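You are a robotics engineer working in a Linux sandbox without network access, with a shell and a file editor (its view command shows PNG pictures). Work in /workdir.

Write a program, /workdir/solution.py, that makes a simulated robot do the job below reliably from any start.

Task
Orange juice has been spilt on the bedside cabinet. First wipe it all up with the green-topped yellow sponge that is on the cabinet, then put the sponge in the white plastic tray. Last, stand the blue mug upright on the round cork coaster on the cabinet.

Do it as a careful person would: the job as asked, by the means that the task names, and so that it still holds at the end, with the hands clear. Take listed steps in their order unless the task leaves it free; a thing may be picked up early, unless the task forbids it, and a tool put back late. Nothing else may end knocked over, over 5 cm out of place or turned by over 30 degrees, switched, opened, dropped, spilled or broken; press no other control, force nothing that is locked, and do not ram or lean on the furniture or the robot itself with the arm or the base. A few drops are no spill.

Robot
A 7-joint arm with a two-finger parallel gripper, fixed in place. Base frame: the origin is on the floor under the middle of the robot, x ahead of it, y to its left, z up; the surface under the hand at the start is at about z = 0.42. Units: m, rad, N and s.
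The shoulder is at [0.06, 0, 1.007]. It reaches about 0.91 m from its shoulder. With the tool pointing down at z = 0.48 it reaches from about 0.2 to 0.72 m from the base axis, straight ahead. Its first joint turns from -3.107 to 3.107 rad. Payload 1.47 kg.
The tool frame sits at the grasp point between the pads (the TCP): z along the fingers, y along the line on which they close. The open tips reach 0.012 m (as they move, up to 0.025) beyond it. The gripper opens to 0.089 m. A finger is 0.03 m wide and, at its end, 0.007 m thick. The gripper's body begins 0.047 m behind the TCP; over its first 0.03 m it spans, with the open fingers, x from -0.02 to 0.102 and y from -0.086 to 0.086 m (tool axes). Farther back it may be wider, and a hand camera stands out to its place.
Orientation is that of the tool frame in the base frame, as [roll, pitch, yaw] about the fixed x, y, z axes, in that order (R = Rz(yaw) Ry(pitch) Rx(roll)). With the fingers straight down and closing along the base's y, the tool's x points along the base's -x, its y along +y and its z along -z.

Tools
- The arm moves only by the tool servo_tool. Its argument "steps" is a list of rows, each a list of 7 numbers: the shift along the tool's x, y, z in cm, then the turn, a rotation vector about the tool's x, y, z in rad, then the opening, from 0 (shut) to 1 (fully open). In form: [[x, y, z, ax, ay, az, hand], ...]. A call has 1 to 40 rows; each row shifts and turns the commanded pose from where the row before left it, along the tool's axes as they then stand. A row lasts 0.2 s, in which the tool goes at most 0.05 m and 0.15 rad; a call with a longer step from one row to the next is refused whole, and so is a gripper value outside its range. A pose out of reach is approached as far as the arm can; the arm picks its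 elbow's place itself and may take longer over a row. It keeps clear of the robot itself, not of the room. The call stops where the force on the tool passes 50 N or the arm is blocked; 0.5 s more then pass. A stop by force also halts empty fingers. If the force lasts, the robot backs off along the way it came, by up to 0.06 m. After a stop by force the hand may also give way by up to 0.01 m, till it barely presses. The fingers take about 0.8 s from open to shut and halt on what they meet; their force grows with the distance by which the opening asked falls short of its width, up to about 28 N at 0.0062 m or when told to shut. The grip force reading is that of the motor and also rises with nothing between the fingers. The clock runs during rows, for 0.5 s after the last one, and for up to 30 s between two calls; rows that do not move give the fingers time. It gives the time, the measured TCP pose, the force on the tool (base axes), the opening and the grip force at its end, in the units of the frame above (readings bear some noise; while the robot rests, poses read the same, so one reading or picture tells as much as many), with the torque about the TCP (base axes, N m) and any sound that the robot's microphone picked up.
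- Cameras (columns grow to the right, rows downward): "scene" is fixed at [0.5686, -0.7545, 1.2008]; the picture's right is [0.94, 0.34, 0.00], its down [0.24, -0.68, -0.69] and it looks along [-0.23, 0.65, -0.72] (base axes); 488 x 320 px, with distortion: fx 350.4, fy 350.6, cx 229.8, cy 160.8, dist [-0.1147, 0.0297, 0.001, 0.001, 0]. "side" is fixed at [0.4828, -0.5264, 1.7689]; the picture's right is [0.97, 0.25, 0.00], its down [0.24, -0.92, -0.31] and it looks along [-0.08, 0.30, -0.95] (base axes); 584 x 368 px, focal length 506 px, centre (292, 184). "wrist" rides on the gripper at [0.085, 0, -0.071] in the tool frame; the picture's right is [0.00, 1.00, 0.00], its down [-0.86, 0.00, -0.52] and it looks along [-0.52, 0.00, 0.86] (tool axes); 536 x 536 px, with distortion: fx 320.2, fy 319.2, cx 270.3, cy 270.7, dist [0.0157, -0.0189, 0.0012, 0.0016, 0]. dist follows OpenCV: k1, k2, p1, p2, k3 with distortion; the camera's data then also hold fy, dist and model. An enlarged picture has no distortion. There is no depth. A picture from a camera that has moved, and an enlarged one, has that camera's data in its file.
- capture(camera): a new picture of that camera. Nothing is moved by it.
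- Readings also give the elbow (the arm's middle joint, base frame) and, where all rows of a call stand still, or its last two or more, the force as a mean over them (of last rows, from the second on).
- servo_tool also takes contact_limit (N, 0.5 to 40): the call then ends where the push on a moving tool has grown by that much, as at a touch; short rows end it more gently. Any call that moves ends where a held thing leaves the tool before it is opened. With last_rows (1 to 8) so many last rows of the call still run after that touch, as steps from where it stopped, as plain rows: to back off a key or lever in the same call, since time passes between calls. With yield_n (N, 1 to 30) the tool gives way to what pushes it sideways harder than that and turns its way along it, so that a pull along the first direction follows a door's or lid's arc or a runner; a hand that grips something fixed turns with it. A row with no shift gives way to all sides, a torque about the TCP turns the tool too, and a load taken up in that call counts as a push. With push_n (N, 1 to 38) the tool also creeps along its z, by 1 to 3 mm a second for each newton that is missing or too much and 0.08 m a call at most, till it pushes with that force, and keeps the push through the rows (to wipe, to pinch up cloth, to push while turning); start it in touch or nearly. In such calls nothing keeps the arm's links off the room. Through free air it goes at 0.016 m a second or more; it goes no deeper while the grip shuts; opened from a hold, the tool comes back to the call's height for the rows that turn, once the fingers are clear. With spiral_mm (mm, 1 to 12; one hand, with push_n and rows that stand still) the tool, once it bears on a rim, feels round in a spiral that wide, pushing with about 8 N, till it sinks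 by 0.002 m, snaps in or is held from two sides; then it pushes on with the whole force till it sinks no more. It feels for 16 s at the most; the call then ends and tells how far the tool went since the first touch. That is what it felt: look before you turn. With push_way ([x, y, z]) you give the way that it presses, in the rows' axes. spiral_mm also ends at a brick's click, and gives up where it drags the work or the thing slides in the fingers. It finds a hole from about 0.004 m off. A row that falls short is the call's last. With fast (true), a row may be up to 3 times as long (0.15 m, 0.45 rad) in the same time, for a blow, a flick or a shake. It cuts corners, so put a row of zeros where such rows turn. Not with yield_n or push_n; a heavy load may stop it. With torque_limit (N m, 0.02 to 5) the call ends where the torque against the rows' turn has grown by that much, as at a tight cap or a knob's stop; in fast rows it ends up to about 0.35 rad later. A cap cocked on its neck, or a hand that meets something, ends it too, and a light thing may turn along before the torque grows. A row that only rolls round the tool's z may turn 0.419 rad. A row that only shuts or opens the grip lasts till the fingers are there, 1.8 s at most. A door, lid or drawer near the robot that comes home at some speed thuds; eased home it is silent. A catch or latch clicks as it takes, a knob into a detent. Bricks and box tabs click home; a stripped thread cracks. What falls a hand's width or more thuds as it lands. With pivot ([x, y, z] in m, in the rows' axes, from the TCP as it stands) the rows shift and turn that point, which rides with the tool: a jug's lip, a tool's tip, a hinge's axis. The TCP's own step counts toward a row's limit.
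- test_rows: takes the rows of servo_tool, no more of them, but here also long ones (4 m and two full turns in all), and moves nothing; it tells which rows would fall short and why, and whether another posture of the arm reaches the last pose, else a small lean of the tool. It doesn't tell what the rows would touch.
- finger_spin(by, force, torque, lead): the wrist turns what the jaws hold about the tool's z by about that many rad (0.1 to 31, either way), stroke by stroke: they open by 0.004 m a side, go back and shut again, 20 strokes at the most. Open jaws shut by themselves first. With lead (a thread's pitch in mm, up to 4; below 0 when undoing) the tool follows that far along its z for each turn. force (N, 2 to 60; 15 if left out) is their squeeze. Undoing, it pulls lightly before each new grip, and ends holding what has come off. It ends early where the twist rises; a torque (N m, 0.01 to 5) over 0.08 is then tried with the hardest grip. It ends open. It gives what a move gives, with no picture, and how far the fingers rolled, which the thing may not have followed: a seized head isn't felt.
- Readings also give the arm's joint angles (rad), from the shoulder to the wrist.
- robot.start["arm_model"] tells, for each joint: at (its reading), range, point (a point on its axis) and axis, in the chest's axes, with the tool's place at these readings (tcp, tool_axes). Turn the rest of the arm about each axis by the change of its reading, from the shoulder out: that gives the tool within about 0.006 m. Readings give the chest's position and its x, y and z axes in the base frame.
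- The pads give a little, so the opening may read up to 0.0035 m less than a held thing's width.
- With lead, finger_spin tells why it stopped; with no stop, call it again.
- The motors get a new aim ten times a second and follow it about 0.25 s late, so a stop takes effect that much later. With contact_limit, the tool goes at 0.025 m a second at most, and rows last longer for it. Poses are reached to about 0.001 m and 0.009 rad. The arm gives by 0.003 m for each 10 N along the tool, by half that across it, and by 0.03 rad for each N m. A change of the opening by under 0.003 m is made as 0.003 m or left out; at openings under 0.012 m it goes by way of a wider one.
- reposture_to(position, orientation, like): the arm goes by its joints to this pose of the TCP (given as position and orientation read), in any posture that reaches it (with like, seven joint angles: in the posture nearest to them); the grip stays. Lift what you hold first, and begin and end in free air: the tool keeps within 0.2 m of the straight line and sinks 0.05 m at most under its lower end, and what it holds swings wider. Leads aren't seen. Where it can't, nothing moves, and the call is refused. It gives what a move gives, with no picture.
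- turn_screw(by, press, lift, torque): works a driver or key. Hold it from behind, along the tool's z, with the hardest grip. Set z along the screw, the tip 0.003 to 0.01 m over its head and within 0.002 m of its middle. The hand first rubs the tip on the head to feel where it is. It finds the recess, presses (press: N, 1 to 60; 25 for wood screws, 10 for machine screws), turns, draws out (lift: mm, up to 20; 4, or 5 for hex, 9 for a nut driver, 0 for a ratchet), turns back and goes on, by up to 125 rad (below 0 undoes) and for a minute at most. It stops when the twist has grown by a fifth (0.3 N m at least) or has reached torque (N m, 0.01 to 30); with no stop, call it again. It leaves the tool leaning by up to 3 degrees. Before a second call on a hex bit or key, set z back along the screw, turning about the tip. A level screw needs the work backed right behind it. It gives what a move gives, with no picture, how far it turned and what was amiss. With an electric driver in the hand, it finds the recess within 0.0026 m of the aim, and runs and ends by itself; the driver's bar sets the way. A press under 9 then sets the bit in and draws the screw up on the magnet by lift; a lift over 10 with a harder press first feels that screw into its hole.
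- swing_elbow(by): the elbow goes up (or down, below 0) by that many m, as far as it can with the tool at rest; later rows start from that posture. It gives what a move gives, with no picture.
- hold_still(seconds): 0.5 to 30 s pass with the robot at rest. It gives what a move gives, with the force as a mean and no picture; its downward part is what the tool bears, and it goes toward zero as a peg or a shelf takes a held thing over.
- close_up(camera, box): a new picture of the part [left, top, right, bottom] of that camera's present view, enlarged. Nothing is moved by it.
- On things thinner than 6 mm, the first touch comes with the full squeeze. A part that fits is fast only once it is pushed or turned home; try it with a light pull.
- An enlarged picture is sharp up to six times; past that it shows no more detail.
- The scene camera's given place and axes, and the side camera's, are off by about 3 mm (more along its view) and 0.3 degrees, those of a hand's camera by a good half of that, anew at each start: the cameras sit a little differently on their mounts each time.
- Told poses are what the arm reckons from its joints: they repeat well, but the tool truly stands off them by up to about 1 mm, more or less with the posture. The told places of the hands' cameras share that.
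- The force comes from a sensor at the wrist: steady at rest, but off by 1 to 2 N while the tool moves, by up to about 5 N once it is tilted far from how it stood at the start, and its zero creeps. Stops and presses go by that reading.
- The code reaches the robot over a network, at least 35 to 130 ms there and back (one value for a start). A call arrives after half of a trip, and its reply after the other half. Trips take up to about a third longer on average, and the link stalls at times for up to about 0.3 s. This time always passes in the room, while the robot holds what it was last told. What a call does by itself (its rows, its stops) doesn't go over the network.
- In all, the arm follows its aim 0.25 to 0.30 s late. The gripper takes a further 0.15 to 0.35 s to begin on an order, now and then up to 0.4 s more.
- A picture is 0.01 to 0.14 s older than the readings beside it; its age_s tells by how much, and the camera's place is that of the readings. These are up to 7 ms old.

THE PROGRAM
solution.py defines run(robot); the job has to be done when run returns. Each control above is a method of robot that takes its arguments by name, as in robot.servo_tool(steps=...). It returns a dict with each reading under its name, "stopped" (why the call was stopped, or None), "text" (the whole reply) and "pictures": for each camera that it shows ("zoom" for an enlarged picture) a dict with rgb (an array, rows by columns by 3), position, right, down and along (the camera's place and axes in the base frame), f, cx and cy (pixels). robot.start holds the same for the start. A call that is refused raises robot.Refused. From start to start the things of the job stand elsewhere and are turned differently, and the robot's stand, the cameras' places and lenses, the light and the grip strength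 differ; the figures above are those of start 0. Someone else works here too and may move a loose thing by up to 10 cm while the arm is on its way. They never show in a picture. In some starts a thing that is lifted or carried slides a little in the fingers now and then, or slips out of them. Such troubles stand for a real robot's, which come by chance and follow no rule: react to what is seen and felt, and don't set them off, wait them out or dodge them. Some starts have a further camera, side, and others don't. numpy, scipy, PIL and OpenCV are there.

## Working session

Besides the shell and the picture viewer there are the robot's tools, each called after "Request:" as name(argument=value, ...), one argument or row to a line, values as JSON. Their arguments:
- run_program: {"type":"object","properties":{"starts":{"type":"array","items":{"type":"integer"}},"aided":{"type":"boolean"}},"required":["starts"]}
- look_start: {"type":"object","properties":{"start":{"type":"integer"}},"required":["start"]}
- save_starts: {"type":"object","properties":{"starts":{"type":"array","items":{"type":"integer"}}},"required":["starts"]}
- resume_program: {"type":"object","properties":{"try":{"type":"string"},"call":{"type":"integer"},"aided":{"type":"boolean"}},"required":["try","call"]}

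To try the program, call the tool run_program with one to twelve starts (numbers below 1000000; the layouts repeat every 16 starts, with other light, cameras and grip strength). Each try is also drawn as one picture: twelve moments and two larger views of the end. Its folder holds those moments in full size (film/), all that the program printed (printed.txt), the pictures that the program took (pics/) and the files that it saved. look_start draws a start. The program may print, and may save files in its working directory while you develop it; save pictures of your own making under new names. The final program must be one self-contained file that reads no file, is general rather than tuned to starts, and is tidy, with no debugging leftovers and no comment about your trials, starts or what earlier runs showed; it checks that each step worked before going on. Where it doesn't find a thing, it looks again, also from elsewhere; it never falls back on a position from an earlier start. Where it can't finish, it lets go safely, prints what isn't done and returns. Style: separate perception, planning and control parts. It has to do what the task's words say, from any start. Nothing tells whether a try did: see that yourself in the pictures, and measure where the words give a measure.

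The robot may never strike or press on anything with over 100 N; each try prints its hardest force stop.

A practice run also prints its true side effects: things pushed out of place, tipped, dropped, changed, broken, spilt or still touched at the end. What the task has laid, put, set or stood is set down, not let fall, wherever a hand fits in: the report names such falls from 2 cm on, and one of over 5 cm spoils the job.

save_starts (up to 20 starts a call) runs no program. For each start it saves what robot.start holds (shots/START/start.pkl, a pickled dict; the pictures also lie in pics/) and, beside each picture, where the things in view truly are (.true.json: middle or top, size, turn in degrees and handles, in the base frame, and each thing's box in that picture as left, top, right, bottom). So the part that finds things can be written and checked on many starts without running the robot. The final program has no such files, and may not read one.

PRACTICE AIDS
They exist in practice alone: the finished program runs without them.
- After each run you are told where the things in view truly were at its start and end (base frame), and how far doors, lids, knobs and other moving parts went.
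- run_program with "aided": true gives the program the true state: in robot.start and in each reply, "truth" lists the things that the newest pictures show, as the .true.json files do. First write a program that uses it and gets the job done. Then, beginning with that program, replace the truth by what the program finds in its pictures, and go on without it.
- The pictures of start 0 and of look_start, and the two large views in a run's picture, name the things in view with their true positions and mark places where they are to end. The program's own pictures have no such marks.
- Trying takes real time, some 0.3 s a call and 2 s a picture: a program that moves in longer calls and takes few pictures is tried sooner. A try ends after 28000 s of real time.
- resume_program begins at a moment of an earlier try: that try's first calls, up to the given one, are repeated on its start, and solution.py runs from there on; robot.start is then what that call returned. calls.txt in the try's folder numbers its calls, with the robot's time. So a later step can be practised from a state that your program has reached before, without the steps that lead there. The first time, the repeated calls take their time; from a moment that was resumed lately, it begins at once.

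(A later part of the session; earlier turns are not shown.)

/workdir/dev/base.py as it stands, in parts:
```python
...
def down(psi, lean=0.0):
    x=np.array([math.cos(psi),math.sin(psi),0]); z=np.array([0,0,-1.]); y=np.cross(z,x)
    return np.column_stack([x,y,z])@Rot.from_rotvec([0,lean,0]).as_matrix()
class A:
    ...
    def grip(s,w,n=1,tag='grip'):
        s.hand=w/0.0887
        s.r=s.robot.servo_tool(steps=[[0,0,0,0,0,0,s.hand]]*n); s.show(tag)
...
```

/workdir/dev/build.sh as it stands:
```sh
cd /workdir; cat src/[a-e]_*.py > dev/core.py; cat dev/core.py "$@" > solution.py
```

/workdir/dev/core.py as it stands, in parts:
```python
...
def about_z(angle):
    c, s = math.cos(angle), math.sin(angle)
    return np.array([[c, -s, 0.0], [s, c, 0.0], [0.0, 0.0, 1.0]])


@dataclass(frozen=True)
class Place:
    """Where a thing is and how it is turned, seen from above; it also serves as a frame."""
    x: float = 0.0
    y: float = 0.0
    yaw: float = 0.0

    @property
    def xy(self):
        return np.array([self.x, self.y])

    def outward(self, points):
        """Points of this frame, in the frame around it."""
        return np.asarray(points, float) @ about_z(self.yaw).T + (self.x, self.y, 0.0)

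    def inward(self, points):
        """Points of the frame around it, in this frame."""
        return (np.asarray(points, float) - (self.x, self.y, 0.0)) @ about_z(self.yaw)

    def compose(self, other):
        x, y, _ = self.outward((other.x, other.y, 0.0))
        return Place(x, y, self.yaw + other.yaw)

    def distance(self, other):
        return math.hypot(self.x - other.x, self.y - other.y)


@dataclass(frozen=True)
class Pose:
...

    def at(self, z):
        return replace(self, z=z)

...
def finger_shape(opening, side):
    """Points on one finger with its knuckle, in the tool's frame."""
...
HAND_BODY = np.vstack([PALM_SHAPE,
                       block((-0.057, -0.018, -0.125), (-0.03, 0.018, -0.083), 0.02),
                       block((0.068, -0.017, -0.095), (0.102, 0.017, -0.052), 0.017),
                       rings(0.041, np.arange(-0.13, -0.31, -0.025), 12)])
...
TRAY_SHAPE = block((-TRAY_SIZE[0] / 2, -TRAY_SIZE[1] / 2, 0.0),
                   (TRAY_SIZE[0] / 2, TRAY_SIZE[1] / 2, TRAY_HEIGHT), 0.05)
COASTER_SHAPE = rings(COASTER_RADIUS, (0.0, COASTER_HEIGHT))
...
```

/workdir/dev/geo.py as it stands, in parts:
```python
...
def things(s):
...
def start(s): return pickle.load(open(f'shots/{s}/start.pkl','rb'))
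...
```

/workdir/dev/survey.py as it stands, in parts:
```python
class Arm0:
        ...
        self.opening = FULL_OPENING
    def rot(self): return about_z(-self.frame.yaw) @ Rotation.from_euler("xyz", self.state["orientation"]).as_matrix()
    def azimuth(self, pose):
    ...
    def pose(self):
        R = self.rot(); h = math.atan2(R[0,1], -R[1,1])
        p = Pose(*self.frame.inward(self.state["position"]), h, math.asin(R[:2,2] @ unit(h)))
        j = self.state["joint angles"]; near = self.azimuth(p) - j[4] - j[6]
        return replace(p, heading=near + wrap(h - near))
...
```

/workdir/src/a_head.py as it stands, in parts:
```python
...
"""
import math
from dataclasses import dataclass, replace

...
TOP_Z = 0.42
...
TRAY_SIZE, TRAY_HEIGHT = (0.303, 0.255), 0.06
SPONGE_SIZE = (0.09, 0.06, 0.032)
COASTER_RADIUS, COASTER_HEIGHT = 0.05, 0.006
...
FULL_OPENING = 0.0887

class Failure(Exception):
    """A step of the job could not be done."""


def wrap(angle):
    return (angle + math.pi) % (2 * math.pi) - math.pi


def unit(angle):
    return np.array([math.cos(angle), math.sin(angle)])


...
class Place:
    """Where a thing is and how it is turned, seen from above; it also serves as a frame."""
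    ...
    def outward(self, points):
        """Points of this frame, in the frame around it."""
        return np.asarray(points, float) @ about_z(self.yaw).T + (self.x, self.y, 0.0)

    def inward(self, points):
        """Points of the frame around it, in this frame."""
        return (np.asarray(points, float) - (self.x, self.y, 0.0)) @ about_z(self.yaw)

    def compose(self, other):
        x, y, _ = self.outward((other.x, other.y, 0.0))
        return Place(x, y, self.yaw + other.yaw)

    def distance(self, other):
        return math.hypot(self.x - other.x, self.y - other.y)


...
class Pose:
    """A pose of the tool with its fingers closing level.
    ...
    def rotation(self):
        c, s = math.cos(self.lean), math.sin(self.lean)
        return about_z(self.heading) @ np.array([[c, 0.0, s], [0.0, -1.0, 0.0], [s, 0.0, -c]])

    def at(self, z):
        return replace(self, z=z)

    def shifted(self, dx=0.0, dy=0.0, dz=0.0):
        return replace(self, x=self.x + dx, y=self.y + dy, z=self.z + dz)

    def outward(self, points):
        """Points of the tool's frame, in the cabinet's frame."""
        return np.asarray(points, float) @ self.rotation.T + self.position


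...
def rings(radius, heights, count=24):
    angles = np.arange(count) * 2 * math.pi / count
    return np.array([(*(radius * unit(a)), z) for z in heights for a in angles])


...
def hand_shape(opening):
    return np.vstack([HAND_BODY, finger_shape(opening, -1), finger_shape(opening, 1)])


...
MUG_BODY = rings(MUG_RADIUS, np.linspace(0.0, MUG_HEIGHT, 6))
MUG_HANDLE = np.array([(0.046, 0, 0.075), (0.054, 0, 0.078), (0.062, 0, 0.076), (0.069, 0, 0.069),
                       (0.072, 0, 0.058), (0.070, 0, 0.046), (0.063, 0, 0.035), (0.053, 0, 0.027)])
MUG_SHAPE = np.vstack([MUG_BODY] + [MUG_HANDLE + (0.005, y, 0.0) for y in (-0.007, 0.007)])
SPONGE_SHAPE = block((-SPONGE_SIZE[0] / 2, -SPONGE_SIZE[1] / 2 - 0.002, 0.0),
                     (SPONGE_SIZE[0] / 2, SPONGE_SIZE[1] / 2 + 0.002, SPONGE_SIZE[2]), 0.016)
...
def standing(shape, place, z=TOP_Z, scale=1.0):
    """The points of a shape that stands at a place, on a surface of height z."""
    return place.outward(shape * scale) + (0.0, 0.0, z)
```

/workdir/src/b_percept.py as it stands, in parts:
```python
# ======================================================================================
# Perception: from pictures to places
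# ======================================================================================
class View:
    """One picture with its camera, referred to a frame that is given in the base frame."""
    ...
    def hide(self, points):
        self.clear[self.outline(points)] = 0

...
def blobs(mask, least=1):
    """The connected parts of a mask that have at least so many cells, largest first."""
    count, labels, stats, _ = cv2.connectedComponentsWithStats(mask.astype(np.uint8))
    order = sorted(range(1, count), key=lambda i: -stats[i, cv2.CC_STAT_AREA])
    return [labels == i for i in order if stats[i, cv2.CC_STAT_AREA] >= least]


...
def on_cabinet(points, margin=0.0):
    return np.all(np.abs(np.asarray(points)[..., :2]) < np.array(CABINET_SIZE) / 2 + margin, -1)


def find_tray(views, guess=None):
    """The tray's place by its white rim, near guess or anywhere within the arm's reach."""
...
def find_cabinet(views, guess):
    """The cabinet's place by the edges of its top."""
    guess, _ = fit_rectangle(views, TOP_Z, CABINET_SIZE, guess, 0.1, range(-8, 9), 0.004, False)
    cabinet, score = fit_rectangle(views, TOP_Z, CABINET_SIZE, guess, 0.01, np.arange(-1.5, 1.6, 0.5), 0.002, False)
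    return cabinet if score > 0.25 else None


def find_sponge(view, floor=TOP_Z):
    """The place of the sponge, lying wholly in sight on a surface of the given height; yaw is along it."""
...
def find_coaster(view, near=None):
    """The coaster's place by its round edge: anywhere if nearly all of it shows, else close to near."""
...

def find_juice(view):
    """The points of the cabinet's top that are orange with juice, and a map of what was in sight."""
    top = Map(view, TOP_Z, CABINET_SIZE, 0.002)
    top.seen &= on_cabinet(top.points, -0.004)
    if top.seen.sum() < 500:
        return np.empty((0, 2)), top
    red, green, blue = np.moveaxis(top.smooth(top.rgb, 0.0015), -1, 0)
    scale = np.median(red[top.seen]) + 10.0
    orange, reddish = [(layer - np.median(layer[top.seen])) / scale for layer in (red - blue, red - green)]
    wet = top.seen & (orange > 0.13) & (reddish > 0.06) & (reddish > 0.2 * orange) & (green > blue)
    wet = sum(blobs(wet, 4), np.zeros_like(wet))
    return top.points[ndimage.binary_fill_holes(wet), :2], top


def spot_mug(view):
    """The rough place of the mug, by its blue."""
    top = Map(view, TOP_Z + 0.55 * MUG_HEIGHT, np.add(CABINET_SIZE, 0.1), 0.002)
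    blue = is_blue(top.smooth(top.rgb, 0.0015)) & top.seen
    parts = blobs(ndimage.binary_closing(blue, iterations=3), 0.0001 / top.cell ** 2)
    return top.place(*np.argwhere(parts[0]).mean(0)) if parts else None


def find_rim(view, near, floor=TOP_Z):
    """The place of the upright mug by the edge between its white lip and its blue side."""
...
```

```bash
cd /workdir && cat > src/c_plan.py <<'E'
# ======================================================================================
# Planning: grips, strokes and routes that keep clear of the room
# ======================================================================================

FAR = 3.0
# What stands round and on the cabinet, as boxes from the low corner to the high one.
FURNITURE = np.array([
    [(0.203, -FAR, 0.0), (FAR, FAR, FAR)],  # wall
    [(0.187, -0.14, 0.49), (FAR, 0.105, 0.605)],  # switch panel
    [(0.188, 0.335, 0.0), (FAR, FAR, FAR)],  # headboard, which bulges in three steps
    [(0.176, 0.335, 0.56), (FAR, FAR, FAR)],
    [(0.167, 0.335, 0.63), (FAR, FAR, FAR)],
    [(-FAR, 0.412, 0.0), (FAR, FAR, 0.667)],  # bed
    [(-FAR, -FAR, 0.0), (-0.203, -0.2, 0.662)],  # sofa
    [(0.0, -0.36, 0.0), (0.19, -0.2, 0.5)],  # telephone
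])
TRAY_BOX = np.array([[(-TRAY_SIZE[0] / 2, -TRAY_SIZE[1] / 2, 0.0),
                      (TRAY_SIZE[0] / 2, TRAY_SIZE[1] / 2, TOP_Z + TRAY_HEIGHT)]])

SHOULDER = (0.06, 0.0, 1.007)
ARM_LENGTH, WRIST_BEHIND, WRIST_ASIDE = 0.645, 0.247, 0.076
TWIST_LIMIT = 2.9
WRIST_SHAPE = rings(0.047, (-0.095, -0.03, 0.03, 0.095), 10)

SPONGE_GRIP_HEIGHT, SPONGE_GRIP_OPENING = 0.035, 0.042
MUG_GRIP_HEIGHT = 0.07
LANE_SPACING, WIPE_STRIDE = 0.02, 0.015


def box_distance(points, boxes):
    """The least distance from the points to the boxes; below 0 inside one."""
    outside = np.maximum(boxes[:, :1] - points, points - boxes[:, 1:])
    return float((np.linalg.norm(np.maximum(outside, 0), axis=-1) + np.minimum(outside.max(-1), 0)).min())


def crowding(clearance, wanted=0.025):
    """A cost that is 0 with the wanted clearance, 1 at a touch, and rises steeply past that."""
    return max(0.0, 1 - clearance / wanted) ** 2 + max(0.0, -clearance) * 500


def between(start, goal, stride, turn):
    """The poses on the straight way from start to goal, the goal included."""
    first, change = np.array(astuple(start)), np.subtract(astuple(goal), astuple(start))
    count = max(1, math.ceil(np.linalg.norm(change[:3]) / stride), math.ceil(np.linalg.norm(change[3:]) / turn))
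    return [Pose(*(first + change * (i + 1) / count)) for i in range(count)]


class Room:
    """The cabinet's surroundings, the arm's reach in them and where things were last seen."""

    def __init__(self, cabinet):
        self.cabinet = cabinet
        self.shoulder = cabinet.inward(SHOULDER)
        self.tray = self.coaster = None

    def azimuth(self, pose):
        return math.atan2(pose.y - self.shoulder[1], pose.x - self.shoulder[0])

    def unwound(self, pose):
        """The same pose, with the heading counted so that the wrist is twisted by at most half a turn."""
        azimuth = self.azimuth(pose)
        return replace(pose, heading=azimuth + wrap(pose.heading - azimuth))

    def wrist(self, pose):
        """The middle of the wrist, and its axes: towards the shoulder, along the tool and sideways."""
        along = pose.rotation[:, 2]
        flange = pose.position - WRIST_BEHIND * along
        sideways = np.cross(along, (*(self.shoulder - flange)[:2], 0.0))
        sideways /= np.linalg.norm(sideways)
        back = np.cross(sideways, along)
        return flange + WRIST_ASIDE * back, np.array([back, along, sideways])

    def reaches(self, pose):
        return (np.linalg.norm(self.wrist(pose)[0] - self.shoulder) < ARM_LENGTH
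                and abs(wrap(pose.heading - self.azimuth(pose))) < TWIST_LIMIT)

    def gap(self, points):
        """How far the points are from the furniture and the tray."""
        gap = box_distance(points, FURNITURE)
        return gap if self.tray is None else min(gap, box_distance(self.tray.inward(points), TRAY_BOX))

    def clearance(self, pose, shape):
        """How far the wrist and a shape that rides on the tool are from the furniture and the tray."""
        middle, axes = self.wrist(pose)
        return self.gap(np.vstack([pose.outward(shape), middle + WRIST_SHAPE @ axes]))

    def cost(self, pose, shape):
        return crowding(self.clearance(pose, shape)) if self.reaches(pose) else math.inf

    def eased(self, pose, shape, most, wanted=0.025):
        """The pose, shifted sideways by no more than most to gain the wanted clearance and be in reach."""
        shifts = [(0.0, 0.0)] + [most * share * unit(angle) for share in (0.25, 0.5, 0.75, 1.0)
                                 for angle in np.arange(12) * math.pi / 6]

        def cost(shift):
            moved = pose.shifted(*shift)
            return crowding(self.clearance(moved, shape), wanted) + 5 * (not self.reaches(moved)) + 0.1 * math.hypot(*shift) / most

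        return pose.shifted(*min(shifts, key=cost))

    def route(self, start, goal, shape, height):
        """Waypoints from start to goal that cross the cabinet at no less than the given height."""
        goal = self.unwound(goal)
        z = max(start.z, goal.z, height)
        up, over = self.eased(start.at(z), shape, 0.04), self.eased(goal.at(z), shape, 0.04)
        options = [[up, over, goal]]
        for y in (up.y, over.y, (up.y + over.y) / 2, 0.0):
            options.append([up, replace(up, x=0.0, y=y), replace(over, x=0.0, y=y), over, goal])

        def cost(waypoints):
            poses = [pose for a, b in zip([start] + waypoints, waypoints) for pose in between(a, b, 0.02, 0.12)]
            return max(crowding(self.clearance(pose, shape)) for pose in poses) + 0.0002 * len(poses)

        return min(options, key=cost)


def carried(shape, place, floor, pose):
    """The points, in the tool's frame, of a thing that the tool takes up at this pose."""
    return (standing(shape, place, floor) - pose.position) @ pose.rotation


def plan_sponge_grip(room, sponge, floor=TOP_Z):
    """The pose at which to take the sponge across its width, and the opening with which to get there."""
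    options = []
    for opening in (FULL_OPENING, 0.08, 0.072):
        shape, slack = hand_shape(opening), (opening - SPONGE_SIZE[1]) / 2
        for turn, lean, aside in itertools.product((0.0, math.pi), (0.0, -0.15, 0.15, -0.3, 0.3), (0.0, -0.004, 0.004)):
            x, y = sponge.xy + aside * unit(sponge.yaw + math.pi / 2)
            pose = Pose(x, y, floor + SPONGE_GRIP_HEIGHT, sponge.yaw + turn, lean)
            twist = abs(wrap(pose.heading - room.azimuth(pose)))
            cost = room.cost(pose, shape) + crowding(slack - abs(aside), 0.012) + 2 * abs(lean) + 0.01 * twist
            options.append((cost, pose, opening))
    cost, pose, opening = min(options, key=lambda option: option[0])
    if cost > 5:
        raise Setback("there is no room to take the sponge")
    return pose, opening


def plan_strokes(room, wet, grip, shape):
    """Overlapping straight strokes, as pairs of poses, that take the sponge's whole length over the wet points."""

    def allowed(pose):
        sole = standing(SPONGE_SHAPE, Place(pose.x, pose.y, pose.heading))[:, :2]
        off_coaster = room.coaster is None or np.linalg.norm(sole - room.coaster.xy, axis=1).min() > COASTER_RADIUS + 0.008
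        return off_coaster and on_cabinet(pose.position, -0.02) and room.reaches(pose) and room.clearance(pose, shape) > 0.01

    def lay_out(heading):
        axes = np.array([unit(heading), unit(heading + math.pi / 2)])
        along, across = (wet @ axes.T).T
        strokes, passes = [], np.zeros(len(wet))
        for lane in np.linspace(across.min(), across.max(), math.ceil(np.ptp(across) / LANE_SPACING) + 1):
            under = np.abs(across - lane) < SPONGE_GRIP_OPENING / 2
            if not under.any():
                continue
            stops = np.arange(along[under].min() - 0.035, along[under].max() + 0.04, 0.005)
            poses = [Pose(*((stop, lane) @ axes), grip.z, heading, grip.lean) for stop in stops]
            free = blobs(np.array([[allowed(pose) for pose in poses]]), 4)
            if free:
                first, last = np.flatnonzero(free[0])[[0, -1]]
                strokes.append((poses[first], poses[last])[::-1 if len(strokes) % 2 else 1])
                passes += under * np.clip(np.minimum(along - stops[first], stops[last] - along) / 0.04 + 1, 0, 2)
        return float(np.minimum(passes, 2).mean()), strokes

    def merit(option):
        heading, (coverage, _) = option
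        return coverage - 0.004 * abs(heading - room.unwound(grip).heading)

    headings = [room.unwound(Pose(*wet.mean(0), grip.z, k * math.pi / 4)).heading for k in range(8)]
    return max(((heading, lay_out(heading)) for heading in headings), key=merit)[1][1]


def plan_view(room, target, z, ahead, shape, like):
    """A pose at height z from which the hand's camera has the target so far ahead of the fingers."""
    options = [Pose(*(np.asarray(target) - ahead * unit(heading)), z, heading, lean)
               for heading in like.heading + np.arange(12) * math.pi / 6 for lean in (0.0, -0.25, 0.25)]
    options = [room.unwound(pose) for pose in options]
    return min(options, key=lambda pose: min(room.cost(pose, shape), 50) + abs(pose.lean) + 0.03 * abs(pose.heading - like.heading))


MUG_LEANS = np.arange(-4, 7) * 0.1
MUG_TURNS = np.radians(np.arange(0, 360, 5))


def plan_mug_spot(room, coaster):
    """Where the mug is to stand: on the coaster's middle, or as near to it as the furniture allows."""
    shifts = [radius * unit(angle) for radius in (0.0, 0.002, 0.004, 0.006) for angle in np.arange(12) * math.pi / 6]
    spots = [Place(*(coaster.xy + shift)) for shift in shifts]
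    return min(spots, key=lambda spot: crowding(room.gap(standing(MUG_BODY, spot)), 0.012) + 10 * spot.distance(coaster))


def landing_costs(room, spot, z, lean):
    """The cost of the hand at the spot for each heading, and that of the handle for each of its directions."""
    shape = hand_shape(FULL_OPENING)
    hand = [room.cost(Pose(spot.x, spot.y, z, turn, lean), shape) for turn in MUG_TURNS]
    handle = [crowding(room.gap(standing(MUG_HANDLE, replace(spot, yaw=turn))) - 0.007) for turn in MUG_TURNS]
    return np.array(hand), np.array(handle)


def plan_mug_landing(room, spot, z, lean, handle):
    """The pose at which to set the held mug down; its handle is turned by so much from the heading."""
    hand_costs, handle_costs = landing_costs(room, spot, z, lean)
    costs = hand_costs + np.roll(handle_costs, -round(handle / MUG_TURNS[1]))
    return Pose(spot.x, spot.y, z, MUG_TURNS[np.argmin(costs)], lean), float(costs.min())


def plan_mug_grip(room, mug, spot, floor=TOP_Z):
    """The pose at which to take the mug round its body so that it can be set down at the spot, and its cost."""
    shape, best = hand_shape(FULL_OPENING), (None, math.inf)
    for lean in MUG_LEANS:
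        hand_costs, handle_costs = landing_costs(room, spot, TOP_Z + COASTER_HEIGHT + MUG_GRIP_HEIGHT, lean)
        for steps, handle in enumerate(MUG_TURNS):
            aside = abs(math.sin(handle))
            if aside > 0.78:
                continue
            pose = Pose(mug.x, mug.y, floor + MUG_GRIP_HEIGHT, mug.yaw - handle, lean)
            cost = (room.cost(pose, shape) + (hand_costs + np.roll(handle_costs, -steps)).min()
                    + 0.5 * lean ** 2 + 0.3 * aside ** 4)
            if cost < best[1]:
                best = (pose, cost)
    return best


E
python - <<'E'
p='/workdir/src/a_head.py'; s=open(p).read()
s=s.replace("import math\nfrom dataclasses import dataclass, replace","import itertools\nimport math\nfrom dataclasses import astuple, dataclass, replace")
s=s.replace('''class Failure(Exception):
    """A step of the job could not be done."""
''','''class Setback(Exception):
    """Something did not go as planned; the step has to be begun afresh."""
''')
open(p,'w').write(s)
E
tail -c 200 src/a_head.py | cat -A | tail -4; tail -c 100 src/b_percept.py | cat -A | tail -3
cat > dev/t3.py <<'E'
import sys,time; sys.path.insert(0,'dev')
from geo import *; from core import *
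D=np.degrees
wet=np.array([(x,y) for x in np.arange(-0.14,-0.05,0.004) for y in np.arange(0.21,0.335,0.004) if np.hypot(x+0.095,y-0.26)<0.047 or np.hypot(x+0.11,y-0.322)<0.012])
for s in range(16):
    T=things(s); ct=Place(*T['tray'],T['yaw']).compose(Place(-0.005,0.01)); I=lambda k:ct.inward([*T[k],0])[:2]
    room=Room(ct); room.tray=Place(*I('tray')); room.coaster=Place(*I('coaster'))
    sp=Place(*I('sponge'),T['syaw']-ct.yaw); mug=Place(*I('mug'),T['handle']-ct.yaw)
    t0=time.time(); g,op=plan_sponge_grip(room,sp); t1=time.time()
    shape=np.vstack([hand_shape(0.042),carried(SPONGE_SHAPE,sp,TOP_Z,g)])
    st=plan_strokes(room,wet,g,shape); t2=time.time()
    spot=plan_mug_spot(room,room.coaster); pk,c=plan_mug_grip(room,mug,spot); t3=time.time()
    pl,c2=plan_mug_landing(room,spot,0.496,pk.lean,mug.yaw-pk.heading)
    H=hand_shape(FULL_OPENING)
    print(s,'sp h%d l%.2f op%.3f cl%.3f'%(D(wrap(g.heading)),g.lean,op,room.clearance(g,hand_shape(op))),'| wipe h%d n%d'%(D(st[0][0].heading),len(st)),
      '| mug h%d l%.1f d%d cl%.3f'%(D(wrap(pk.heading)),pk.lean,D(wrap(mug.yaw-pk.heading)),room.clearance(pk,H)),
      '| land h%d tw%d cl%.3f mugcl%.3f off%.3f cost%.2f'%(D(wrap(pl.heading)),D(wrap(pl.heading-room.azimuth(pl))),room.clearance(pl,H),room.gap(pl.outward(carried(MUG_SHAPE,mug,TOP_Z,pk))),spot.distance(room.coaster),c),'t %.1f %.1f %.1f'%(t1-t0,t2-t1,t3-t2))
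E
sh dev/build.sh; python dev/t3.py
```

```text
    """The points of a shape that stands at a place, on a surface of height z."""$
    return place.outward(shape * scale) + (0.0, 0.0, z)$
$
$
    return None if handle is None else replace(mug, yaw=handle)$
$
$
0 sp h90 l0.00 op0.089 cl0.046 | wipe h0 n7 | mug h32 l-0.2 d-19 cl0.025 | land h-180 tw165 cl0.024 mugcl0.024 off0.000 cost0.03 t 0.0 0.9 0.6
1 sp h90 l0.00 op0.089 cl0.046 | wipe h0 n7 | mug h-49 l-0.4 d-39 cl0.023 | land h-175 tw162 cl0.011 mugcl0.008 off0.006 cost0.43 t 0.0 0.9 0.5
2 sp h90 l0.00 op0.089 cl0.046 | wipe h0 n7 | mug h-45 l-0.3 d-45 cl0.024 | land h165 tw147 cl0.031 mugcl0.030 off0.000 cost0.12 t 0.0 0.9 0.6Traceback (most recent call last):
  File "/workdir/dev/t3.py", line 9, in <module>
    t0=time.time(); g,op=plan_sponge_grip(room,sp); t1=time.time()
                         ~~~~~~~~~~~~~~~~^^^^^^^^^
  File "/workdir/dev/core.py", line 533, in plan_sponge_grip
    raise Setback("there is no room to take the sponge")
core.Setback: there is no room to take the sponge
```

```bash
cd /workdir && python - <<'E'
p='/workdir/src/a_head.py'; s=open(p).read()
old=s[s.index('@dataclass(frozen=True)\nclass Pose:'):s.index('    def at(self, z):')]
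new='''@dataclass(frozen=True)
class Pose:
    """A pose of the tool.

    heading is where the camera's side of the hand points.  With lean and roll at 0 the fingers point
    straight down.  With lean above 0 the wrist tilts away from the camera's side; roll tilts it sideways.
    """
    x: float
    y: float
    z: float
    heading: float
    lean: float = 0.0
    roll: float = 0.0

    @classmethod
    def of(cls, position, rotation):
        roll, pitch, heading = Rotation.from_matrix(rotation).as_euler("xyz")
        return cls(*position, heading, -pitch, wrap(roll - math.pi))

    @property
    def position(self):
        return np.array([self.x, self.y, self.z])

    @cached_property
    def rotation(self):
        return Rotation.from_euler("xyz", (math.pi + self.roll, -self.lean, self.heading)).as_matrix()

'''
s=s.replace(old,new).replace("from dataclasses import astuple, dataclass, replace\n","from dataclasses import astuple, dataclass, replace\nfrom functools import cached_property\n")
open(p,'w').write(s)
p='/workdir/src/c_plan.py'; s=open(p).read()
old=s[s.index('        for turn, lean, aside in itertools.product'):s.index('            options.append((cost, pose, opening))')]
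new='''        for turn, lean, roll, aside in itertools.product((0.0, math.pi), (0.0, -0.15, 0.15, -0.3, 0.3),
                                                         (0.0, -0.12, 0.12, -0.24, 0.24), (0.0, -0.004, 0.004)):
            x, y = sponge.xy + aside * unit(sponge.yaw + math.pi / 2)
            pose = Pose(x, y, floor + SPONGE_GRIP_HEIGHT, sponge.yaw + turn, lean, roll)
            twist = abs(wrap(pose.heading - room.azimuth(pose)))
            cost = room.cost(pose, shape) + crowding(slack - abs(aside), 0.012) + 2 * abs(lean) + 2 * abs(roll) + 0.01 * twist
'''
s=s.replace(old,new).replace("ARM_LENGTH, WRIST_BEHIND, WRIST_ASIDE = 0.645","ARM_LENGTH, WRIST_BEHIND, WRIST_ASIDE = 0.64")
open(p,'w').write(s)
E
sed -i "s/'sp h%d l%.2f op%.3f cl%.3f'%(D(wrap(g.heading)),g.lean,op/'sp h%d l%.2f r%.2f op%.3f cl%.3f'%(D(wrap(g.heading)),g.lean,g.roll,op/; s/carried(SPONGE_SHAPE,sp,TOP_Z,g)/carried(SPONGE_SHAPE,sp,TOP_Z,replace(g,roll=0))/" dev/t3.py
sh dev/build.sh; python dev/t3.py; python - <<'E'
import sys; sys.path.insert(0,'/workdir/dev')
from core import *
p=Pose(0,0,0,0.7,0.3); c,s=math.cos(.3),math.sin(.3)
print(np.abs(p.rotation-about_z(.7)@np.array([[c,0,s],[0,-1,0],[s,0,-c]])).max(), Pose.of((1,2,3),Pose(0,0,0,2.7,-0.3,0.2).rotation))
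E
```

```text
0 sp h90 l0.00 r0.00 op0.089 cl0.046 | wipe h0 n7 | mug h32 l-0.2 d-19 cl0.025 | land h-180 tw165 cl0.024 mugcl0.024 off0.000 cost0.03 t 0.2 0.9 0.6
1 sp h90 l0.00 r0.00 op0.089 cl0.046 | wipe h0 n7 | mug h-49 l-0.4 d-39 cl0.023 | land h-175 tw162 cl0.011 mugcl0.008 off0.006 cost0.43 t 0.2 0.9 0.5
2 sp h90 l0.00 r0.00 op0.089 cl0.046 | wipe h0 n7 | mug h-45 l-0.3 d-45 cl0.024 | land h165 tw147 cl0.031 mugcl0.030 off0.000 cost0.12 t 0.2 0.9 0.6
3 sp h90 l0.00 r-0.12 op0.089 cl0.044 | wipe h0 n7 | mug h-100 l0.5 d0 cl0.026 | land h24 tw2 cl0.027 mugcl0.043 off0.000 cost0.12 t 0.1 0.9 0.3
4 sp h-5 l0.00 r0.00 op0.089 cl0.005 | wipe h0 n7 | mug h-49 l-0.4 d-39 cl0.023 | land h-170 tw164 cl0.015 mugcl0.011 off0.006 cost0.29 t 0.3 0.9 0.6
5 sp h90 l0.00 r0.00 op0.089 cl0.046 | wipe h-45 n6 | mug h-4 l-0.2 d-4 cl0.026 | land h35 tw4 cl0.027 mugcl0.066 off0.000 cost0.02 t 0.2 0.8 0.6
6 sp h10 l0.00 r-0.12 op0.089 cl0.010 | wipe h0 n7 | mug h-45 l-0.3 d-45 cl0.024 | land h-135 tw-161 cl0.036 mugcl0.051 off0.000 cost0.12 t 0.1 0.9 0.6
7 sp h90 l0.00 r0.00 op0.089 cl0.046 | wipe h-44 n6 | mug h16 l0.0 d-180 cl0.029 | land h0 tw-24 cl0.028 mugcl0.075 off0.000 cost0.00 t 0.2 0.8 0.6
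8 sp h19 l0.00 r0.00 op0.089 cl0.017 | wipe h0 n7 | mug h-13 l0.0 d-180 cl0.030 | land h-135 tw-160 cl0.029 mugcl0.037 off0.000 cost0.00 t 0.1 0.9 0.6
9 sp h90 l0.00 r0.00 op0.089 cl0.046 | wipe h0 n7 | mug h-45 l-0.3 d-45 cl0.024 | land h175 tw162 cl0.022 mugcl0.014 off0.000 cost0.14 t 0.2 0.9 0.6
10 sp h-6 l0.00 r0.00 op0.089 cl0.005 | wipe h0 n7 | mug h0 l-0.4 d0 cl0.028 | land h150 tw125 cl0.027 mugcl0.078 off0.000 cost0.08 t 0.2 0.8 0.5
11 sp h90 l0.00 r0.00 op0.089 cl0.046 | wipe h0 n7 | mug h-35 l-0.2 d-49 cl0.014 | land h-180 tw159 cl0.016 mugcl0.016 off0.000 cost0.46 t 0.2 0.7 0.4
12 sp h89 l0.00 r0.00 op0.089 cl0.079 | wipe h0 n7 | mug h-44 l-0.2 d-140 cl0.025 | land h-145 tw-163 cl0.022 mugcl0.026 off0.000 cost0.08 t 0.2 0.7 0.4
13 sp h5 l0.00 r0.00 op0.089 cl0.006 | wipe h0 n7 | mug h57 l-0.4 d45 cl0.022 | land h-175 tw161 cl0.019 mugcl0.016 off0.000 cost0.23 t 0.1 0.7 0.4
14 sp h90 l0.00 r0.00 op0.089 cl0.046 | wipe h-45 n6 | mug h45 l-0.3 d-135 cl0.024 | land h-109 tw-139 cl0.064 mugcl0.025 off0.000 cost0.12 t 0.2 0.6 0.5
15 sp h-2 l0.00 r0.00 op0.080 cl0.001 | wipe h-90 n6 | mug h17 l0.0 d0 cl0.026 | land h0 tw-26 cl0.040 mugcl0.087 off0.000 cost0.00 t 0.2 0.7 0.5
3.3306690738754696e-16 Pose(x=1, y=2, z=3, heading=np.float64(2.7), lean=np.float64(-0.30000000000000004), roll=np.float64(0.20000000000000018))
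```

```bash
cd /workdir && cat > src/d_control.py <<'E'
# ======================================================================================
# Control: the arm, the gripper and the cameras
# ======================================================================================

TRAVEL_Z = 0.6
ROWS_PER_CALL = 40


class Arm:
    """Takes the tool through poses of the cabinet's frame, and knows what it holds."""

    def __init__(self, robot):
        self.robot, self.readings = robot, robot.start
        self.room = Room(Place())
        self.asked_opening = FULL_OPENING
        self.load = None

    @property
    def pose(self):
        """The measured pose; its heading tells which way round the wrist is twisted."""
        cabinet, joints = self.room.cabinet, self.readings["joint angles"]
        rotation = about_z(-cabinet.yaw) @ Rotation.from_euler("xyz", self.readings["orientation"]).as_matrix()
        pose = Pose.of(cabinet.inward(self.readings["position"]), rotation)
        twisted = self.room.azimuth(pose) - joints[4] - joints[6]
        return replace(pose, heading=twisted + wrap(pose.heading - twisted))

    @property
    def opening(self):
        return self.readings["opening"]

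    @property
    def shape(self):
        hand = hand_shape(min(self.opening, FULL_OPENING))
        return hand if self.load is None else np.vstack([hand, self.load])

    def look(self, camera="wrist"):
        """A new picture, with the fingers and what they hold marked as hiding what is behind them."""
        view = View(self.robot.capture(camera=camera)["pictures"][camera], self.room.cabinet)
        pose = self.pose
        for side in (-1, 1):
            view.hide(pose.outward(finger_shape(min(self.opening, FULL_OPENING), side) * (1.3, 1.0, 1.0) + (0, 0, 0.003)))
        if camera != "wrist":
            view.hide(pose.outward(HAND_BODY))
        return view

    def follow(self, start, poses, **options):
        """Run through closely spaced poses, a row for each; gives the reason if the robot stops short."""
        rows = []
        for last, pose in zip([start] + poses, poses):
            shift = last.rotation.T @ (pose.position - last.position)
            turn = Rotation.from_matrix(last.rotation.T @ pose.rotation).as_rotvec()
            rows.append([float(value) for value in (*(100 * shift), *turn, self.asked_opening / FULL_OPENING)])
        for first in range(0, len(rows), ROWS_PER_CALL):
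            self.readings = self.robot.servo_tool(steps=rows[first:first + ROWS_PER_CALL], **options)
            if self.readings["stopped"]:
                return self.readings["stopped"]
        return None

    def move(self, *goals, stride=0.04):
        """Go through free air along straight lines."""
        start = self.pose
        poses = [pose for a, b in zip((start,) + goals, goals) for pose in between(a, b, stride, 0.13)]
        stop = self.follow(start, poses + poses[-1:] * 2)
        if stop:
            raise Setback(f"the arm stopped on its way: {stop}")
        if np.abs(self.pose.outward(np.eye(3) * 0.1) - goals[-1].outward(np.eye(3) * 0.1)).max() > 0.012:
            raise Setback("the arm did not get where it was sent")

    def travel(self, goal, height=TRAVEL_Z):
        self.move(*self.room.route(self.pose, goal, self.shape, height), stride=0.04 if self.load is None else 0.03)

    def feel(self, goal, force):
        """Go slowly towards the goal; tells whether something was touched with that force on the way."""
        start = self.pose
        poses = between(start, replace(goal, heading=start.heading + wrap(goal.heading - start.heading)), 0.004, 0.03)
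        return self.follow(start, poses + poses[-1:], contact_limit=force) is not None

    def grip(self, opening):
        self.asked_opening = opening
        pose = self.pose
        self.follow(pose, [pose] * 3)

    def rub(self, strokes, force):
        """Press straight down with a steady force and slide through the given poses."""
        start = self.pose
        goals = [pose.at(start.z) for pose in strokes]
        poses = [pose for a, b in zip([start] + goals, goals) for pose in between(a, b, WIPE_STRIDE, 0.1)]
        stop = self.follow(start, [start] * 4 + poses + poses[-1:], push_n=force, push_way=[float(v) for v in -start.rotation[2]])
        if stop:
            raise Setback(f"the wiping stopped: {stop}")


E
cat > src/e_job.py <<'E'
# ======================================================================================
# The job
# ======================================================================================

OVERVIEW = Pose(0.0, 0.26, 0.8, math.pi / 2)
LOOKOUTS = [Pose(-0.02, 0.22, 0.74, math.pi / 2), Pose(-0.08, -0.26, 0.72, 0.0), Pose(-0.03, 0.0, 0.74, 0.0),
            Pose(0.0, 0.24, 0.7, 0.9 * math.pi), Pose(-0.05, -0.22, 0.72, -math.pi / 2)]
CARRY_Z = 0.515
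WIPE_FORCE = 5.0


class Job:
    def __init__(self, robot):
        self.robot, self.arm = robot, Arm(robot)
        self.sponge = self.sponge_grip = self.spill = None

    @property
    def room(self):
        return self.arm.room

    def search(self, name, finder, lookouts=()):
        """Look for a thing from one place after another."""
        for pose in [*lookouts, *LOOKOUTS]:
            self.arm.travel(self.room.eased(pose, self.arm.shape, 0.12))
            found = finder(self.arm.look())
            if found is not None:
                return found
        raise Setback(f"the {name} is nowhere to be seen")

    def get_bearings(self):
        arm = self.arm
        tray = find_tray([View(picture, Place()) for picture in self.robot.start["pictures"].values()])
        if tray is None:
            raise Setback("the tray is nowhere to be seen")
        arm.room = Room(tray if unit(tray.yaw) @ tray.xy > 0 else replace(tray, yaw=wrap(tray.yaw + math.pi)))
        arm.travel(OVERVIEW)
        view = arm.look()
        cabinet = find_cabinet([view], Place())
        if cabinet is None:
            raise Setback("the cabinet's edges are not to be seen")
        arm.room = Room(self.room.cabinet.compose(cabinet))
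        view = arm.look()
        self.room.tray = find_tray([view], Place())
        self.room.coaster = find_coaster(view)
        self.sponge = find_sponge(view)
        self.spill = self.juice_in(view)

    def juice_in(self, view):
        room = self.room
        view.hide(standing(TRAY_SHAPE, room.tray, scale=1.04))
        if room.coaster is not None:
            view.hide(standing(COASTER_SHAPE, room.coaster, scale=1.15))
        if self.arm.load is not None:
            view.hide(self.arm.pose.outward(self.arm.load * 1.2))
        elif self.sponge is not None:
            view.hide(standing(SPONGE_SHAPE, self.sponge, scale=1.15))
        return find_juice(view, self.spill)[0]

    def take_sponge(self):
        arm = self.arm
        sponge = self.sponge or self.search("sponge", find_sponge)
        self.sponge = None
        for _ in range(4):
            grip, opening = plan_sponge_grip(self.room, sponge)
            arm.asked_opening = opening
            arm.travel(grip.at(0.55))
            planned, sponge = sponge, find_sponge(arm.look()) or self.search("sponge", find_sponge)
            turn = wrap(2 * (sponge.yaw - planned.yaw)) / 2
            if sponge.distance(planned) < 0.008 and abs(turn) < 0.1:
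                break
        else:
            raise Setback("the sponge does not stay put")
        grip = self.room.unwound(replace(grip.shifted(*(sponge.xy - planned.xy)), heading=grip.heading + turn))
        arm.move(grip.shifted(dz=0.045))
        if arm.feel(grip, 5.0):
            raise Setback("the fingers met something beside the sponge")
        arm.grip(SPONGE_GRIP_OPENING)
        self.sponge_grip = replace(grip, roll=0.0)
        arm.load = carried(SPONGE_SHAPE, sponge, TOP_Z, self.sponge_grip)
        arm.move(grip.shifted(dz=0.04), self.sponge_grip.shifted(dz=0.08), stride=0.02)

    def wipe_up(self):
        arm = self.arm
        self.take_sponge()
        wet = self.spill
        for _ in range(4):
            view_pose = plan_view(self.room, self.spill.mean(0), 0.7, 0.05, arm.shape, arm.pose)
            strokes = plan_strokes(self.room, wet, self.sponge_grip, arm.shape)
            path = [pose for stroke in strokes for pose in stroke]
            arm.travel(path[0].shifted(dz=0.03), 0.54)
            arm.feel(path[0].shifted(dz=-0.01), 2.0)
            arm.rub(path[1:] + path[-2::-1] + path[1:], WIPE_FORCE)
            arm.travel(plan_view(self.room, self.spill.mean(0), 0.7, 0.05, arm.shape, arm.pose))
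            wet = self.juice_in(arm.look())
            if not len(wet):
                return
        raise Setback("some juice is left")

    def stow_sponge(self):
        arm, tray = self.arm, self.room.tray
        heading = min((arm.pose.heading + k * math.pi / 4 for k in (0, 1, -1, 2, -2)),
                      key=lambda h: self.room.cost(Pose(tray.x, tray.y, 0.55, h, self.sponge_grip.lean), arm.shape))
        hover = Pose(tray.x, tray.y, 0.55, heading, self.sponge_grip.lean)
        arm.travel(hover)
        arm.move(arm.pose.at(0.51))
        if not arm.feel(hover.at(0.45), 2.0):
            raise Setback("the sponge did not touch down in the tray")
        arm.grip(FULL_OPENING)
        arm.load = None
        arm.move(arm.pose.at(0.66))
        arm.look()

    def stand_mug(self):
        arm, room = self.arm, self.room
        rough = spot_mug(arm.look("scene"))
        mug = self.search("mug", find_mug, [] if rough is None else [Pose(rough.x, rough.y, 0.72, 0.0)])
        spot = plan_mug_spot(room, room.coaster)
        for _ in range(4):
            grip, cost = plan_mug_grip(room, mug, spot)
            arm.travel(grip.at(0.57))
            planned, view = mug, arm.look()
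            mug = find_rim(view, planned)
            if mug is not None and mug.distance(planned) < 0.008:
                mug = replace(mug, yaw=planned.yaw)
                break
            mug = self.search("mug", find_mug, [Pose(planned.x, planned.y, 0.72, 0.0)])
        grip = room.unwound(grip.shifted(*(mug.xy - planned.xy)))
        arm.move(grip.shifted(dz=0.055))
        if arm.feel(grip, 4.0):
            raise Setback("the fingers met the mug's rim")
        arm.grip(0.0)
        arm.load = carried(MUG_SHAPE, mug, TOP_Z, grip)
        arm.look()
        carry_z = CARRY_Z + MUG_GRIP_HEIGHT
        arm.move(grip.at(carry_z), stride=0.015)
        landing, _ = plan_mug_landing(room, spot, TOP_Z + COASTER_HEIGHT + MUG_GRIP_HEIGHT, grip.lean, mug.yaw - grip.heading)
        landing = room.unwound(landing)
        arm.travel(room.eased(landing.at(carry_z), arm.shape, 0.03), carry_z)
        view = arm.look()
        print("coaster", room.coaster, find_coaster(view, room.coaster))
        arm.move(room.eased(landing.shifted(dz=0.04), arm.shape, 0.01), landing.shifted(dz=0.02), stride=0.01)
        if not arm.feel(landing.shifted(dz=-0.015), 3.0):
            raise Setback("the mug did not touch down")
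        arm.look()
        arm.grip(FULL_OPENING)
        arm.load = None
        arm.move(arm.pose.shifted(dz=0.05), stride=0.015)
        arm.travel(plan_view(room, spot.xy, 0.7, 0.05, arm.shape, arm.pose))
        arm.look()


def run(robot):
    job = Job(robot)
    try:
        job.get_bearings()
        job.wipe_up()
        job.stow_sponge()
        job.stand_mug()
    except Setback as trouble:
        print("Not done:", trouble)
E
python - <<'E'
p='/workdir/src/b_percept.py'; s=open(p).read()
s=s.replace('''def find_juice(view):
    """The points of the cabinet's top that are orange with juice, and a map of what was in sight."""''','''def find_juice(view, known=None):
    """The points of the cabinet's top that are orange with juice, and a map of what was in sight.

    Specks count only near a puddle or near the known wet points.
    """''')
s=s.replace('''    wet = sum(blobs(wet, 4), np.zeros_like(wet))
''','''    puddles = sum(blobs(wet, 0.0002 / top.cell ** 2), np.zeros_like(wet))
    if known is not None:
        puddles[tuple((np.round(known / top.cell).astype(int) + top.half).T)] = True
    near = ndimage.distance_transform_edt(~puddles) * top.cell < 0.05 if puddles.any() else puddles
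    wet = sum(blobs(wet & near, 4), np.zeros_like(wet))
''')
open(p,'w').write(s)
p='/workdir/src/c_plan.py'; s=open(p).read()
s=s.replace('''        return crowding(self.clearance(pose, shape)) if self.reaches(pose) else math.inf
''','''        if not self.reaches(pose):
            return math.inf
        return crowding(self.clearance(pose, shape)) + 0.5 * max(0.0, abs(self.twist(pose)) - 2.6)
''').replace('''        return (np.linalg.norm(self.wrist(pose)[0] - self.shoulder) < ARM_LENGTH
                and abs(wrap(pose.heading - self.azimuth(pose))) < TWIST_LIMIT)
''','''        return np.linalg.norm(self.wrist(pose)[0] - self.shoulder) < ARM_LENGTH and abs(self.twist(pose)) < TWIST_LIMIT
''').replace('''    def unwound(self, pose):
        """The same pose, with the heading counted so that the wrist is twisted by at most half a turn."""
        azimuth = self.azimuth(pose)
        return replace(pose, heading=azimuth + wrap(pose.heading - azimuth))
''','''    def twist(self, pose):
        return wrap(pose.heading - self.azimuth(pose))

    def unwound(self, pose):
        """The same pose, with the heading counted so that the wrist is twisted by at most half a turn."""
        return replace(pose, heading=self.azimuth(pose) + self.twist(pose))
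''').replace('''            twist = abs(wrap(pose.heading - room.azimuth(pose)))
            cost = room.cost(pose, shape) + crowding(slack - abs(aside), 0.012) + 2 * abs(lean) + 2 * abs(roll) + 0.01 * twist
''','''            cost = (room.cost(pose, shape) + crowding(slack - abs(aside), 0.012)
                    + 2 * abs(lean) + 2 * abs(roll) + 0.01 * abs(room.twist(pose)))
''')
open(p,'w').write(s)
E
cat > dev/log.py <<'E'


# ---- development logging ----
_run = run
class _Spy:
    def __init__(self, robot):
        self._r = robot; self.start = robot.start; self.Refused = robot.Refused; self.n = 0; self.pics = []; self.seen = {}
        self.note(robot.start)
    def note(self, r):
        for t in r.get("truth") or []:
            c = t.get("centre") or t.get("top")
            if c is None: continue
            o = self.seen.get(t["name"])
            if o is None or np.linalg.norm(np.subtract(o, c)) > 0.004:
                if o is not None: print("      truth", t["name"], np.round(_JOB[0].room.cabinet.inward(c), 3).tolist(), t.get("yaw"))
                self.seen[t["name"]] = c
    def __getattr__(self, name):
        f = getattr(self._r, name)
        def g(**k):
            import inspect
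            r = f(**k); self.n += 1
            st = [x.function for x in inspect.stack()[1:7] if x.function not in ("follow", "run", "g")]
            who = "<".join(st[:3])
            if "position" in r:
                a = _JOB[0].arm; old = a.readings; a.readings = r; p = a.pose; a.readings = old
                print(f"{self.n} t{r['time']:.0f} {who} n{len(k.get('steps', []))} [{p.x:.3f} {p.y:.3f} {p.z:.3f} h{math.degrees(p.heading):.0f} l{p.lean:.2f}] o{r['opening']:.4f} g{r['grasp_force']:.0f} F{np.round(r['ft_force'], 1).tolist()} J{np.round(r['joint angles'], 1).tolist()}", r["stopped"] or "")
                if "short" in r["text"] or "sound" in r["text"] or "heard" in r["text"]: print("     TEXT", r["text"][:600].replace("\n", " | "))
            else:
                print(f"{self.n} {who} {name} {k}")
                if r.get("pictures"): self.pics.append((self.n, who, r["pictures"], r.get("truth"), {x: y for x, y in _JOB[0].arm.readings.items() if x not in ("truth", "pictures")}, astuple(_JOB[0].room.cabinet)))
            self.note(r)
            return r
        return g
_JOB = []
_init = Job.__init__
def _i(self, robot): _init(self, robot); _JOB[:] = [self]
Job.__init__ = _i
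def run(robot):
    import pickle
    spy = _Spy(robot)
    try: _run(spy)
    finally: pickle.dump(spy.pics, open("looks.pkl", "wb"))
E
sh dev/build.sh dev/log.py && python -c "import solution"
```

```text
(no output)
```

Request:
run_program(
  starts=[0],
  aided=true,
)

```text
start 0: the program ran to its end; ended at 127 s after 48 calls; force stops 0; side effects: none; picture: runs/010_start0/film.png
truly, at the start (base frame, m): sponge middle [0.53, 0.1, 0.436]; white plastic tray middle [0.5, -0.09, 0.45], turned -90.0 degrees; mug middle [0.398, -0.405, 0.467], turned 13.0 degrees; coaster top [0.635, 0.146, 0.426], turned 97.0 degrees; room light switch middle [0.687, 0.0, 0.553], turned to 7.0 degrees (shut -7.0, open 7.0); sofa light switch middle [0.687, -0.025, 0.553], turned to 7.0 degrees (shut -7.0, open 7.0); bed light switch middle [0.687, -0.051, 0.553], turned to 7.0 degrees (shut -7.0, open 7.0); reading light switch middle [0.687, -0.076, 0.553], turned to -7.0 degrees (shut -7.0, open 7.0); coaster middle [0.635, 0.146, 0.423], turned 97.0 degrees; fan switch middle [0.687, -0.102, 0.553], turned to -7.0 degrees (shut -7.0, open 7.0); checked cloth middle [0.506, -0.096, 0.429], its own corners [[0.418, 0.008, 0.427], [0.409, -0.011, 0.429], [0.461, 0.008, 0.426], [0.453, 0.014, 0.432]], 26% lying open; telephone line plug middle [0.686, -0.134, 0.523], turned -90.0 degrees
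truly, at the end (base frame, m): sponge middle [0.499, -0.084, 0.444]; white plastic tray middle [0.5, -0.09, 0.45], turned -90.0 degrees; mug middle [0.625, 0.153, 0.473], turned 150.0 degrees; coaster top [0.635, 0.146, 0.426], turned 96.0 degrees; room light switch middle [0.687, 0.0, 0.553], turned to 7.0 degrees (shut -7.0, open 7.0); sofa light switch middle [0.687, -0.025, 0.553], turned to 7.0 degrees (shut -7.0, open 7.0); bed light switch middle [0.687, -0.051, 0.553], turned to 7.0 degrees (shut -7.0, open 7.0); coaster middle [0.635, 0.146, 0.423], turned 96.0 degrees; reading light switch middle [0.687, -0.076, 0.553], turned to -7.0 degrees (shut -7.0, open 7.0); fan switch middle [0.687, -0.102, 0.553], turned to -7.0 degrees (shut -7.0, open 7.0); checked cloth middle [0.506, -0.096, 0.429], its own corners [[0.418, 0.008, 0.427], [0.409, -0.011, 0.428], [0.461, 0.008, 0.426], [0.453, 0.014, 0.432]], 26% lying open
truly, parts that move: room light switch turns from -7 (shut) to 7 (open) degrees: 7 at the start, 7 to 7 on the way, 7 at the end; sofa light switch turns from -7 (shut) to 7 (open) degrees: 7 at the start, 7 to 7 on the way, 7 at the end; bed light switch turns from -7 (shut) to 7 (open) degrees: 7 at the start, 7 to 7 on the way, 7 at the end; reading light switch turns from -7 (shut) to 7 (open) degrees: -7 at the start, -7 to -7 on the way, -7 at the end; fan switch turns from -7 (shut) to 7 (open) degrees: -7 at the start, -7 to -7 on the way, -7 at the end; star key slides from 0 (shut) to 2 (open) mm: -0 at the start, -0 to -0 on the way, -0 at the end; four key slides from 0 (shut) to 2 (open) mm: -0 at the start, -0 to -0 on the way, -0 at the end; redial key slides from 0 (shut) to 2 (open) mm: -0 at the start, -0 to -0 on the way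, -0 at the end
1 look<search<stand_mug capture {'camera': 'wrist'}
32 t92 move<travel<stand_mug n10 [-0.085 -0.326 0.570 h12 l-0.20] o0.0887 g0 F[0.0, -0.2, 0.0] J[-0.7, 1.1, -0.1, 1.7, -0.2, 0.5, -0.8] 
33 look<stand_mug<<module> capture {'camera': 'wrist'}
34 t93 move<stand_mug<<module> n3 [-0.086 -0.327 0.545 h12 l-0.20] o0.0887 g0 F[0.0, -0.2, -0.3] J[-0.7, 1.1, -0.1, 1.6, -0.2, 0.5, -0.8] 
35 t97 feel<stand_mug<<module> n15 [-0.085 -0.327 0.490 h12 l-0.20] o0.0887 g0 F[0.1, -0.1, -0.1] J[-0.7, 1.3, -0.1, 1.5, -0.2, 0.5, -0.8] 
36 t99 grip<stand_mug<<module> n3 [-0.085 -0.328 0.491 h12 l-0.20] o0.0772 g28 F[0.5, -0.2, 0.1] J[-0.7, 1.3, -0.1, 1.5, -0.2, 0.5, -0.8] 
37 look<stand_mug<<module> capture {'camera': 'wrist'}
38 t101 move<stand_mug<<module> n9 [-0.085 -0.328 0.585 h12 l-0.20] o0.0772 g28 F[0.0, -0.2, -3.0] J[-0.7, 1.0, -0.1, 1.7, -0.2, 0.5, -0.8] 
      truth mug [-0.069, -0.324, 0.559] 12.0
39 t110 move<travel<stand_mug n40 [0.026 0.224 0.585 h150 l-0.20] o0.0772 g28 F[0.1, -0.6, -3.1] J[0.2, 0.9, 0.0, 2.0, -1.1, 0.2, -1.3] 
      truth mug [0.013, 0.232, 0.545] 150.0
40 t112 move<travel<stand_mug n7 [0.136 0.225 0.585 h150 l-0.20] o0.0772 g28 F[0.2, -0.4, -3.3] J[0.0, 1.1, 0.2, 1.6, -0.9, 0.4, -1.7] 
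      truth mug [0.123, 0.232, 0.545] 150.0
41 look<stand_mug<<module> capture {'camera': 'wrist'}
coaster Place(x=np.float64(0.13720000000000002), y=np.float64(0.224), yaw=0.0) Place(x=np.float64(0.13560000000000003), y=np.float64(0.2232), yaw=0.0)
42 t115 move<stand_mug<<module> n10 [0.137 0.223 0.516 h150 l-0.20] o0.0772 g28 F[0.2, -0.2, -3.2] J[0.1, 1.3, 0.2, 1.5, -0.9, 0.4, -1.6] 
      truth mug [0.124, 0.231, 0.476] 150.0
43 t116 feel<stand_mug<<module> n10 [0.137 0.224 0.515 h150 l-0.20] o0.0772 g28 F[-0.1, 0.1, -2.8] J[0.1, 1.3, 0.2, 1.5, -0.9, 0.4, -1.6] stopped in row 3: the force on the tool changed by as much as was asked; the commanded pose now lies on the row's line, as far along as the tool got
44 look<stand_mug<<module> capture {'camera': 'wrist'}
45 t118 grip<stand_mug<<module> n3 [0.137 0.224 0.515 h150 l-0.20] o0.0887 g0 F[0.0, 0.0, -0.3] J[0.1, 1.3, 0.2, 1.5, -0.9, 0.4, -1.6] 
      truth mug [0.129, 0.228, 0.473] 150.0
46 t119 move<stand_mug<<module> n6 [0.137 0.224 0.564 h150 l-0.20] o0.0887 g0 F[0.1, 0.1, -0.3] J[0.1, 1.1, 0.2, 1.6, -0.9, 0.4, -1.6] 
47 t127 move<travel<stand_mug n34 [0.088 0.224 0.700 h0 l-0.00] o0.0887 g0 F[-0.1, -0.2, -0.3] J[0.2, 0.7, 0.1, 1.9, -0.1, 0.5, 0.3] 
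48 look<stand_mug<<module> capture {'camera': 'wrist'}
```

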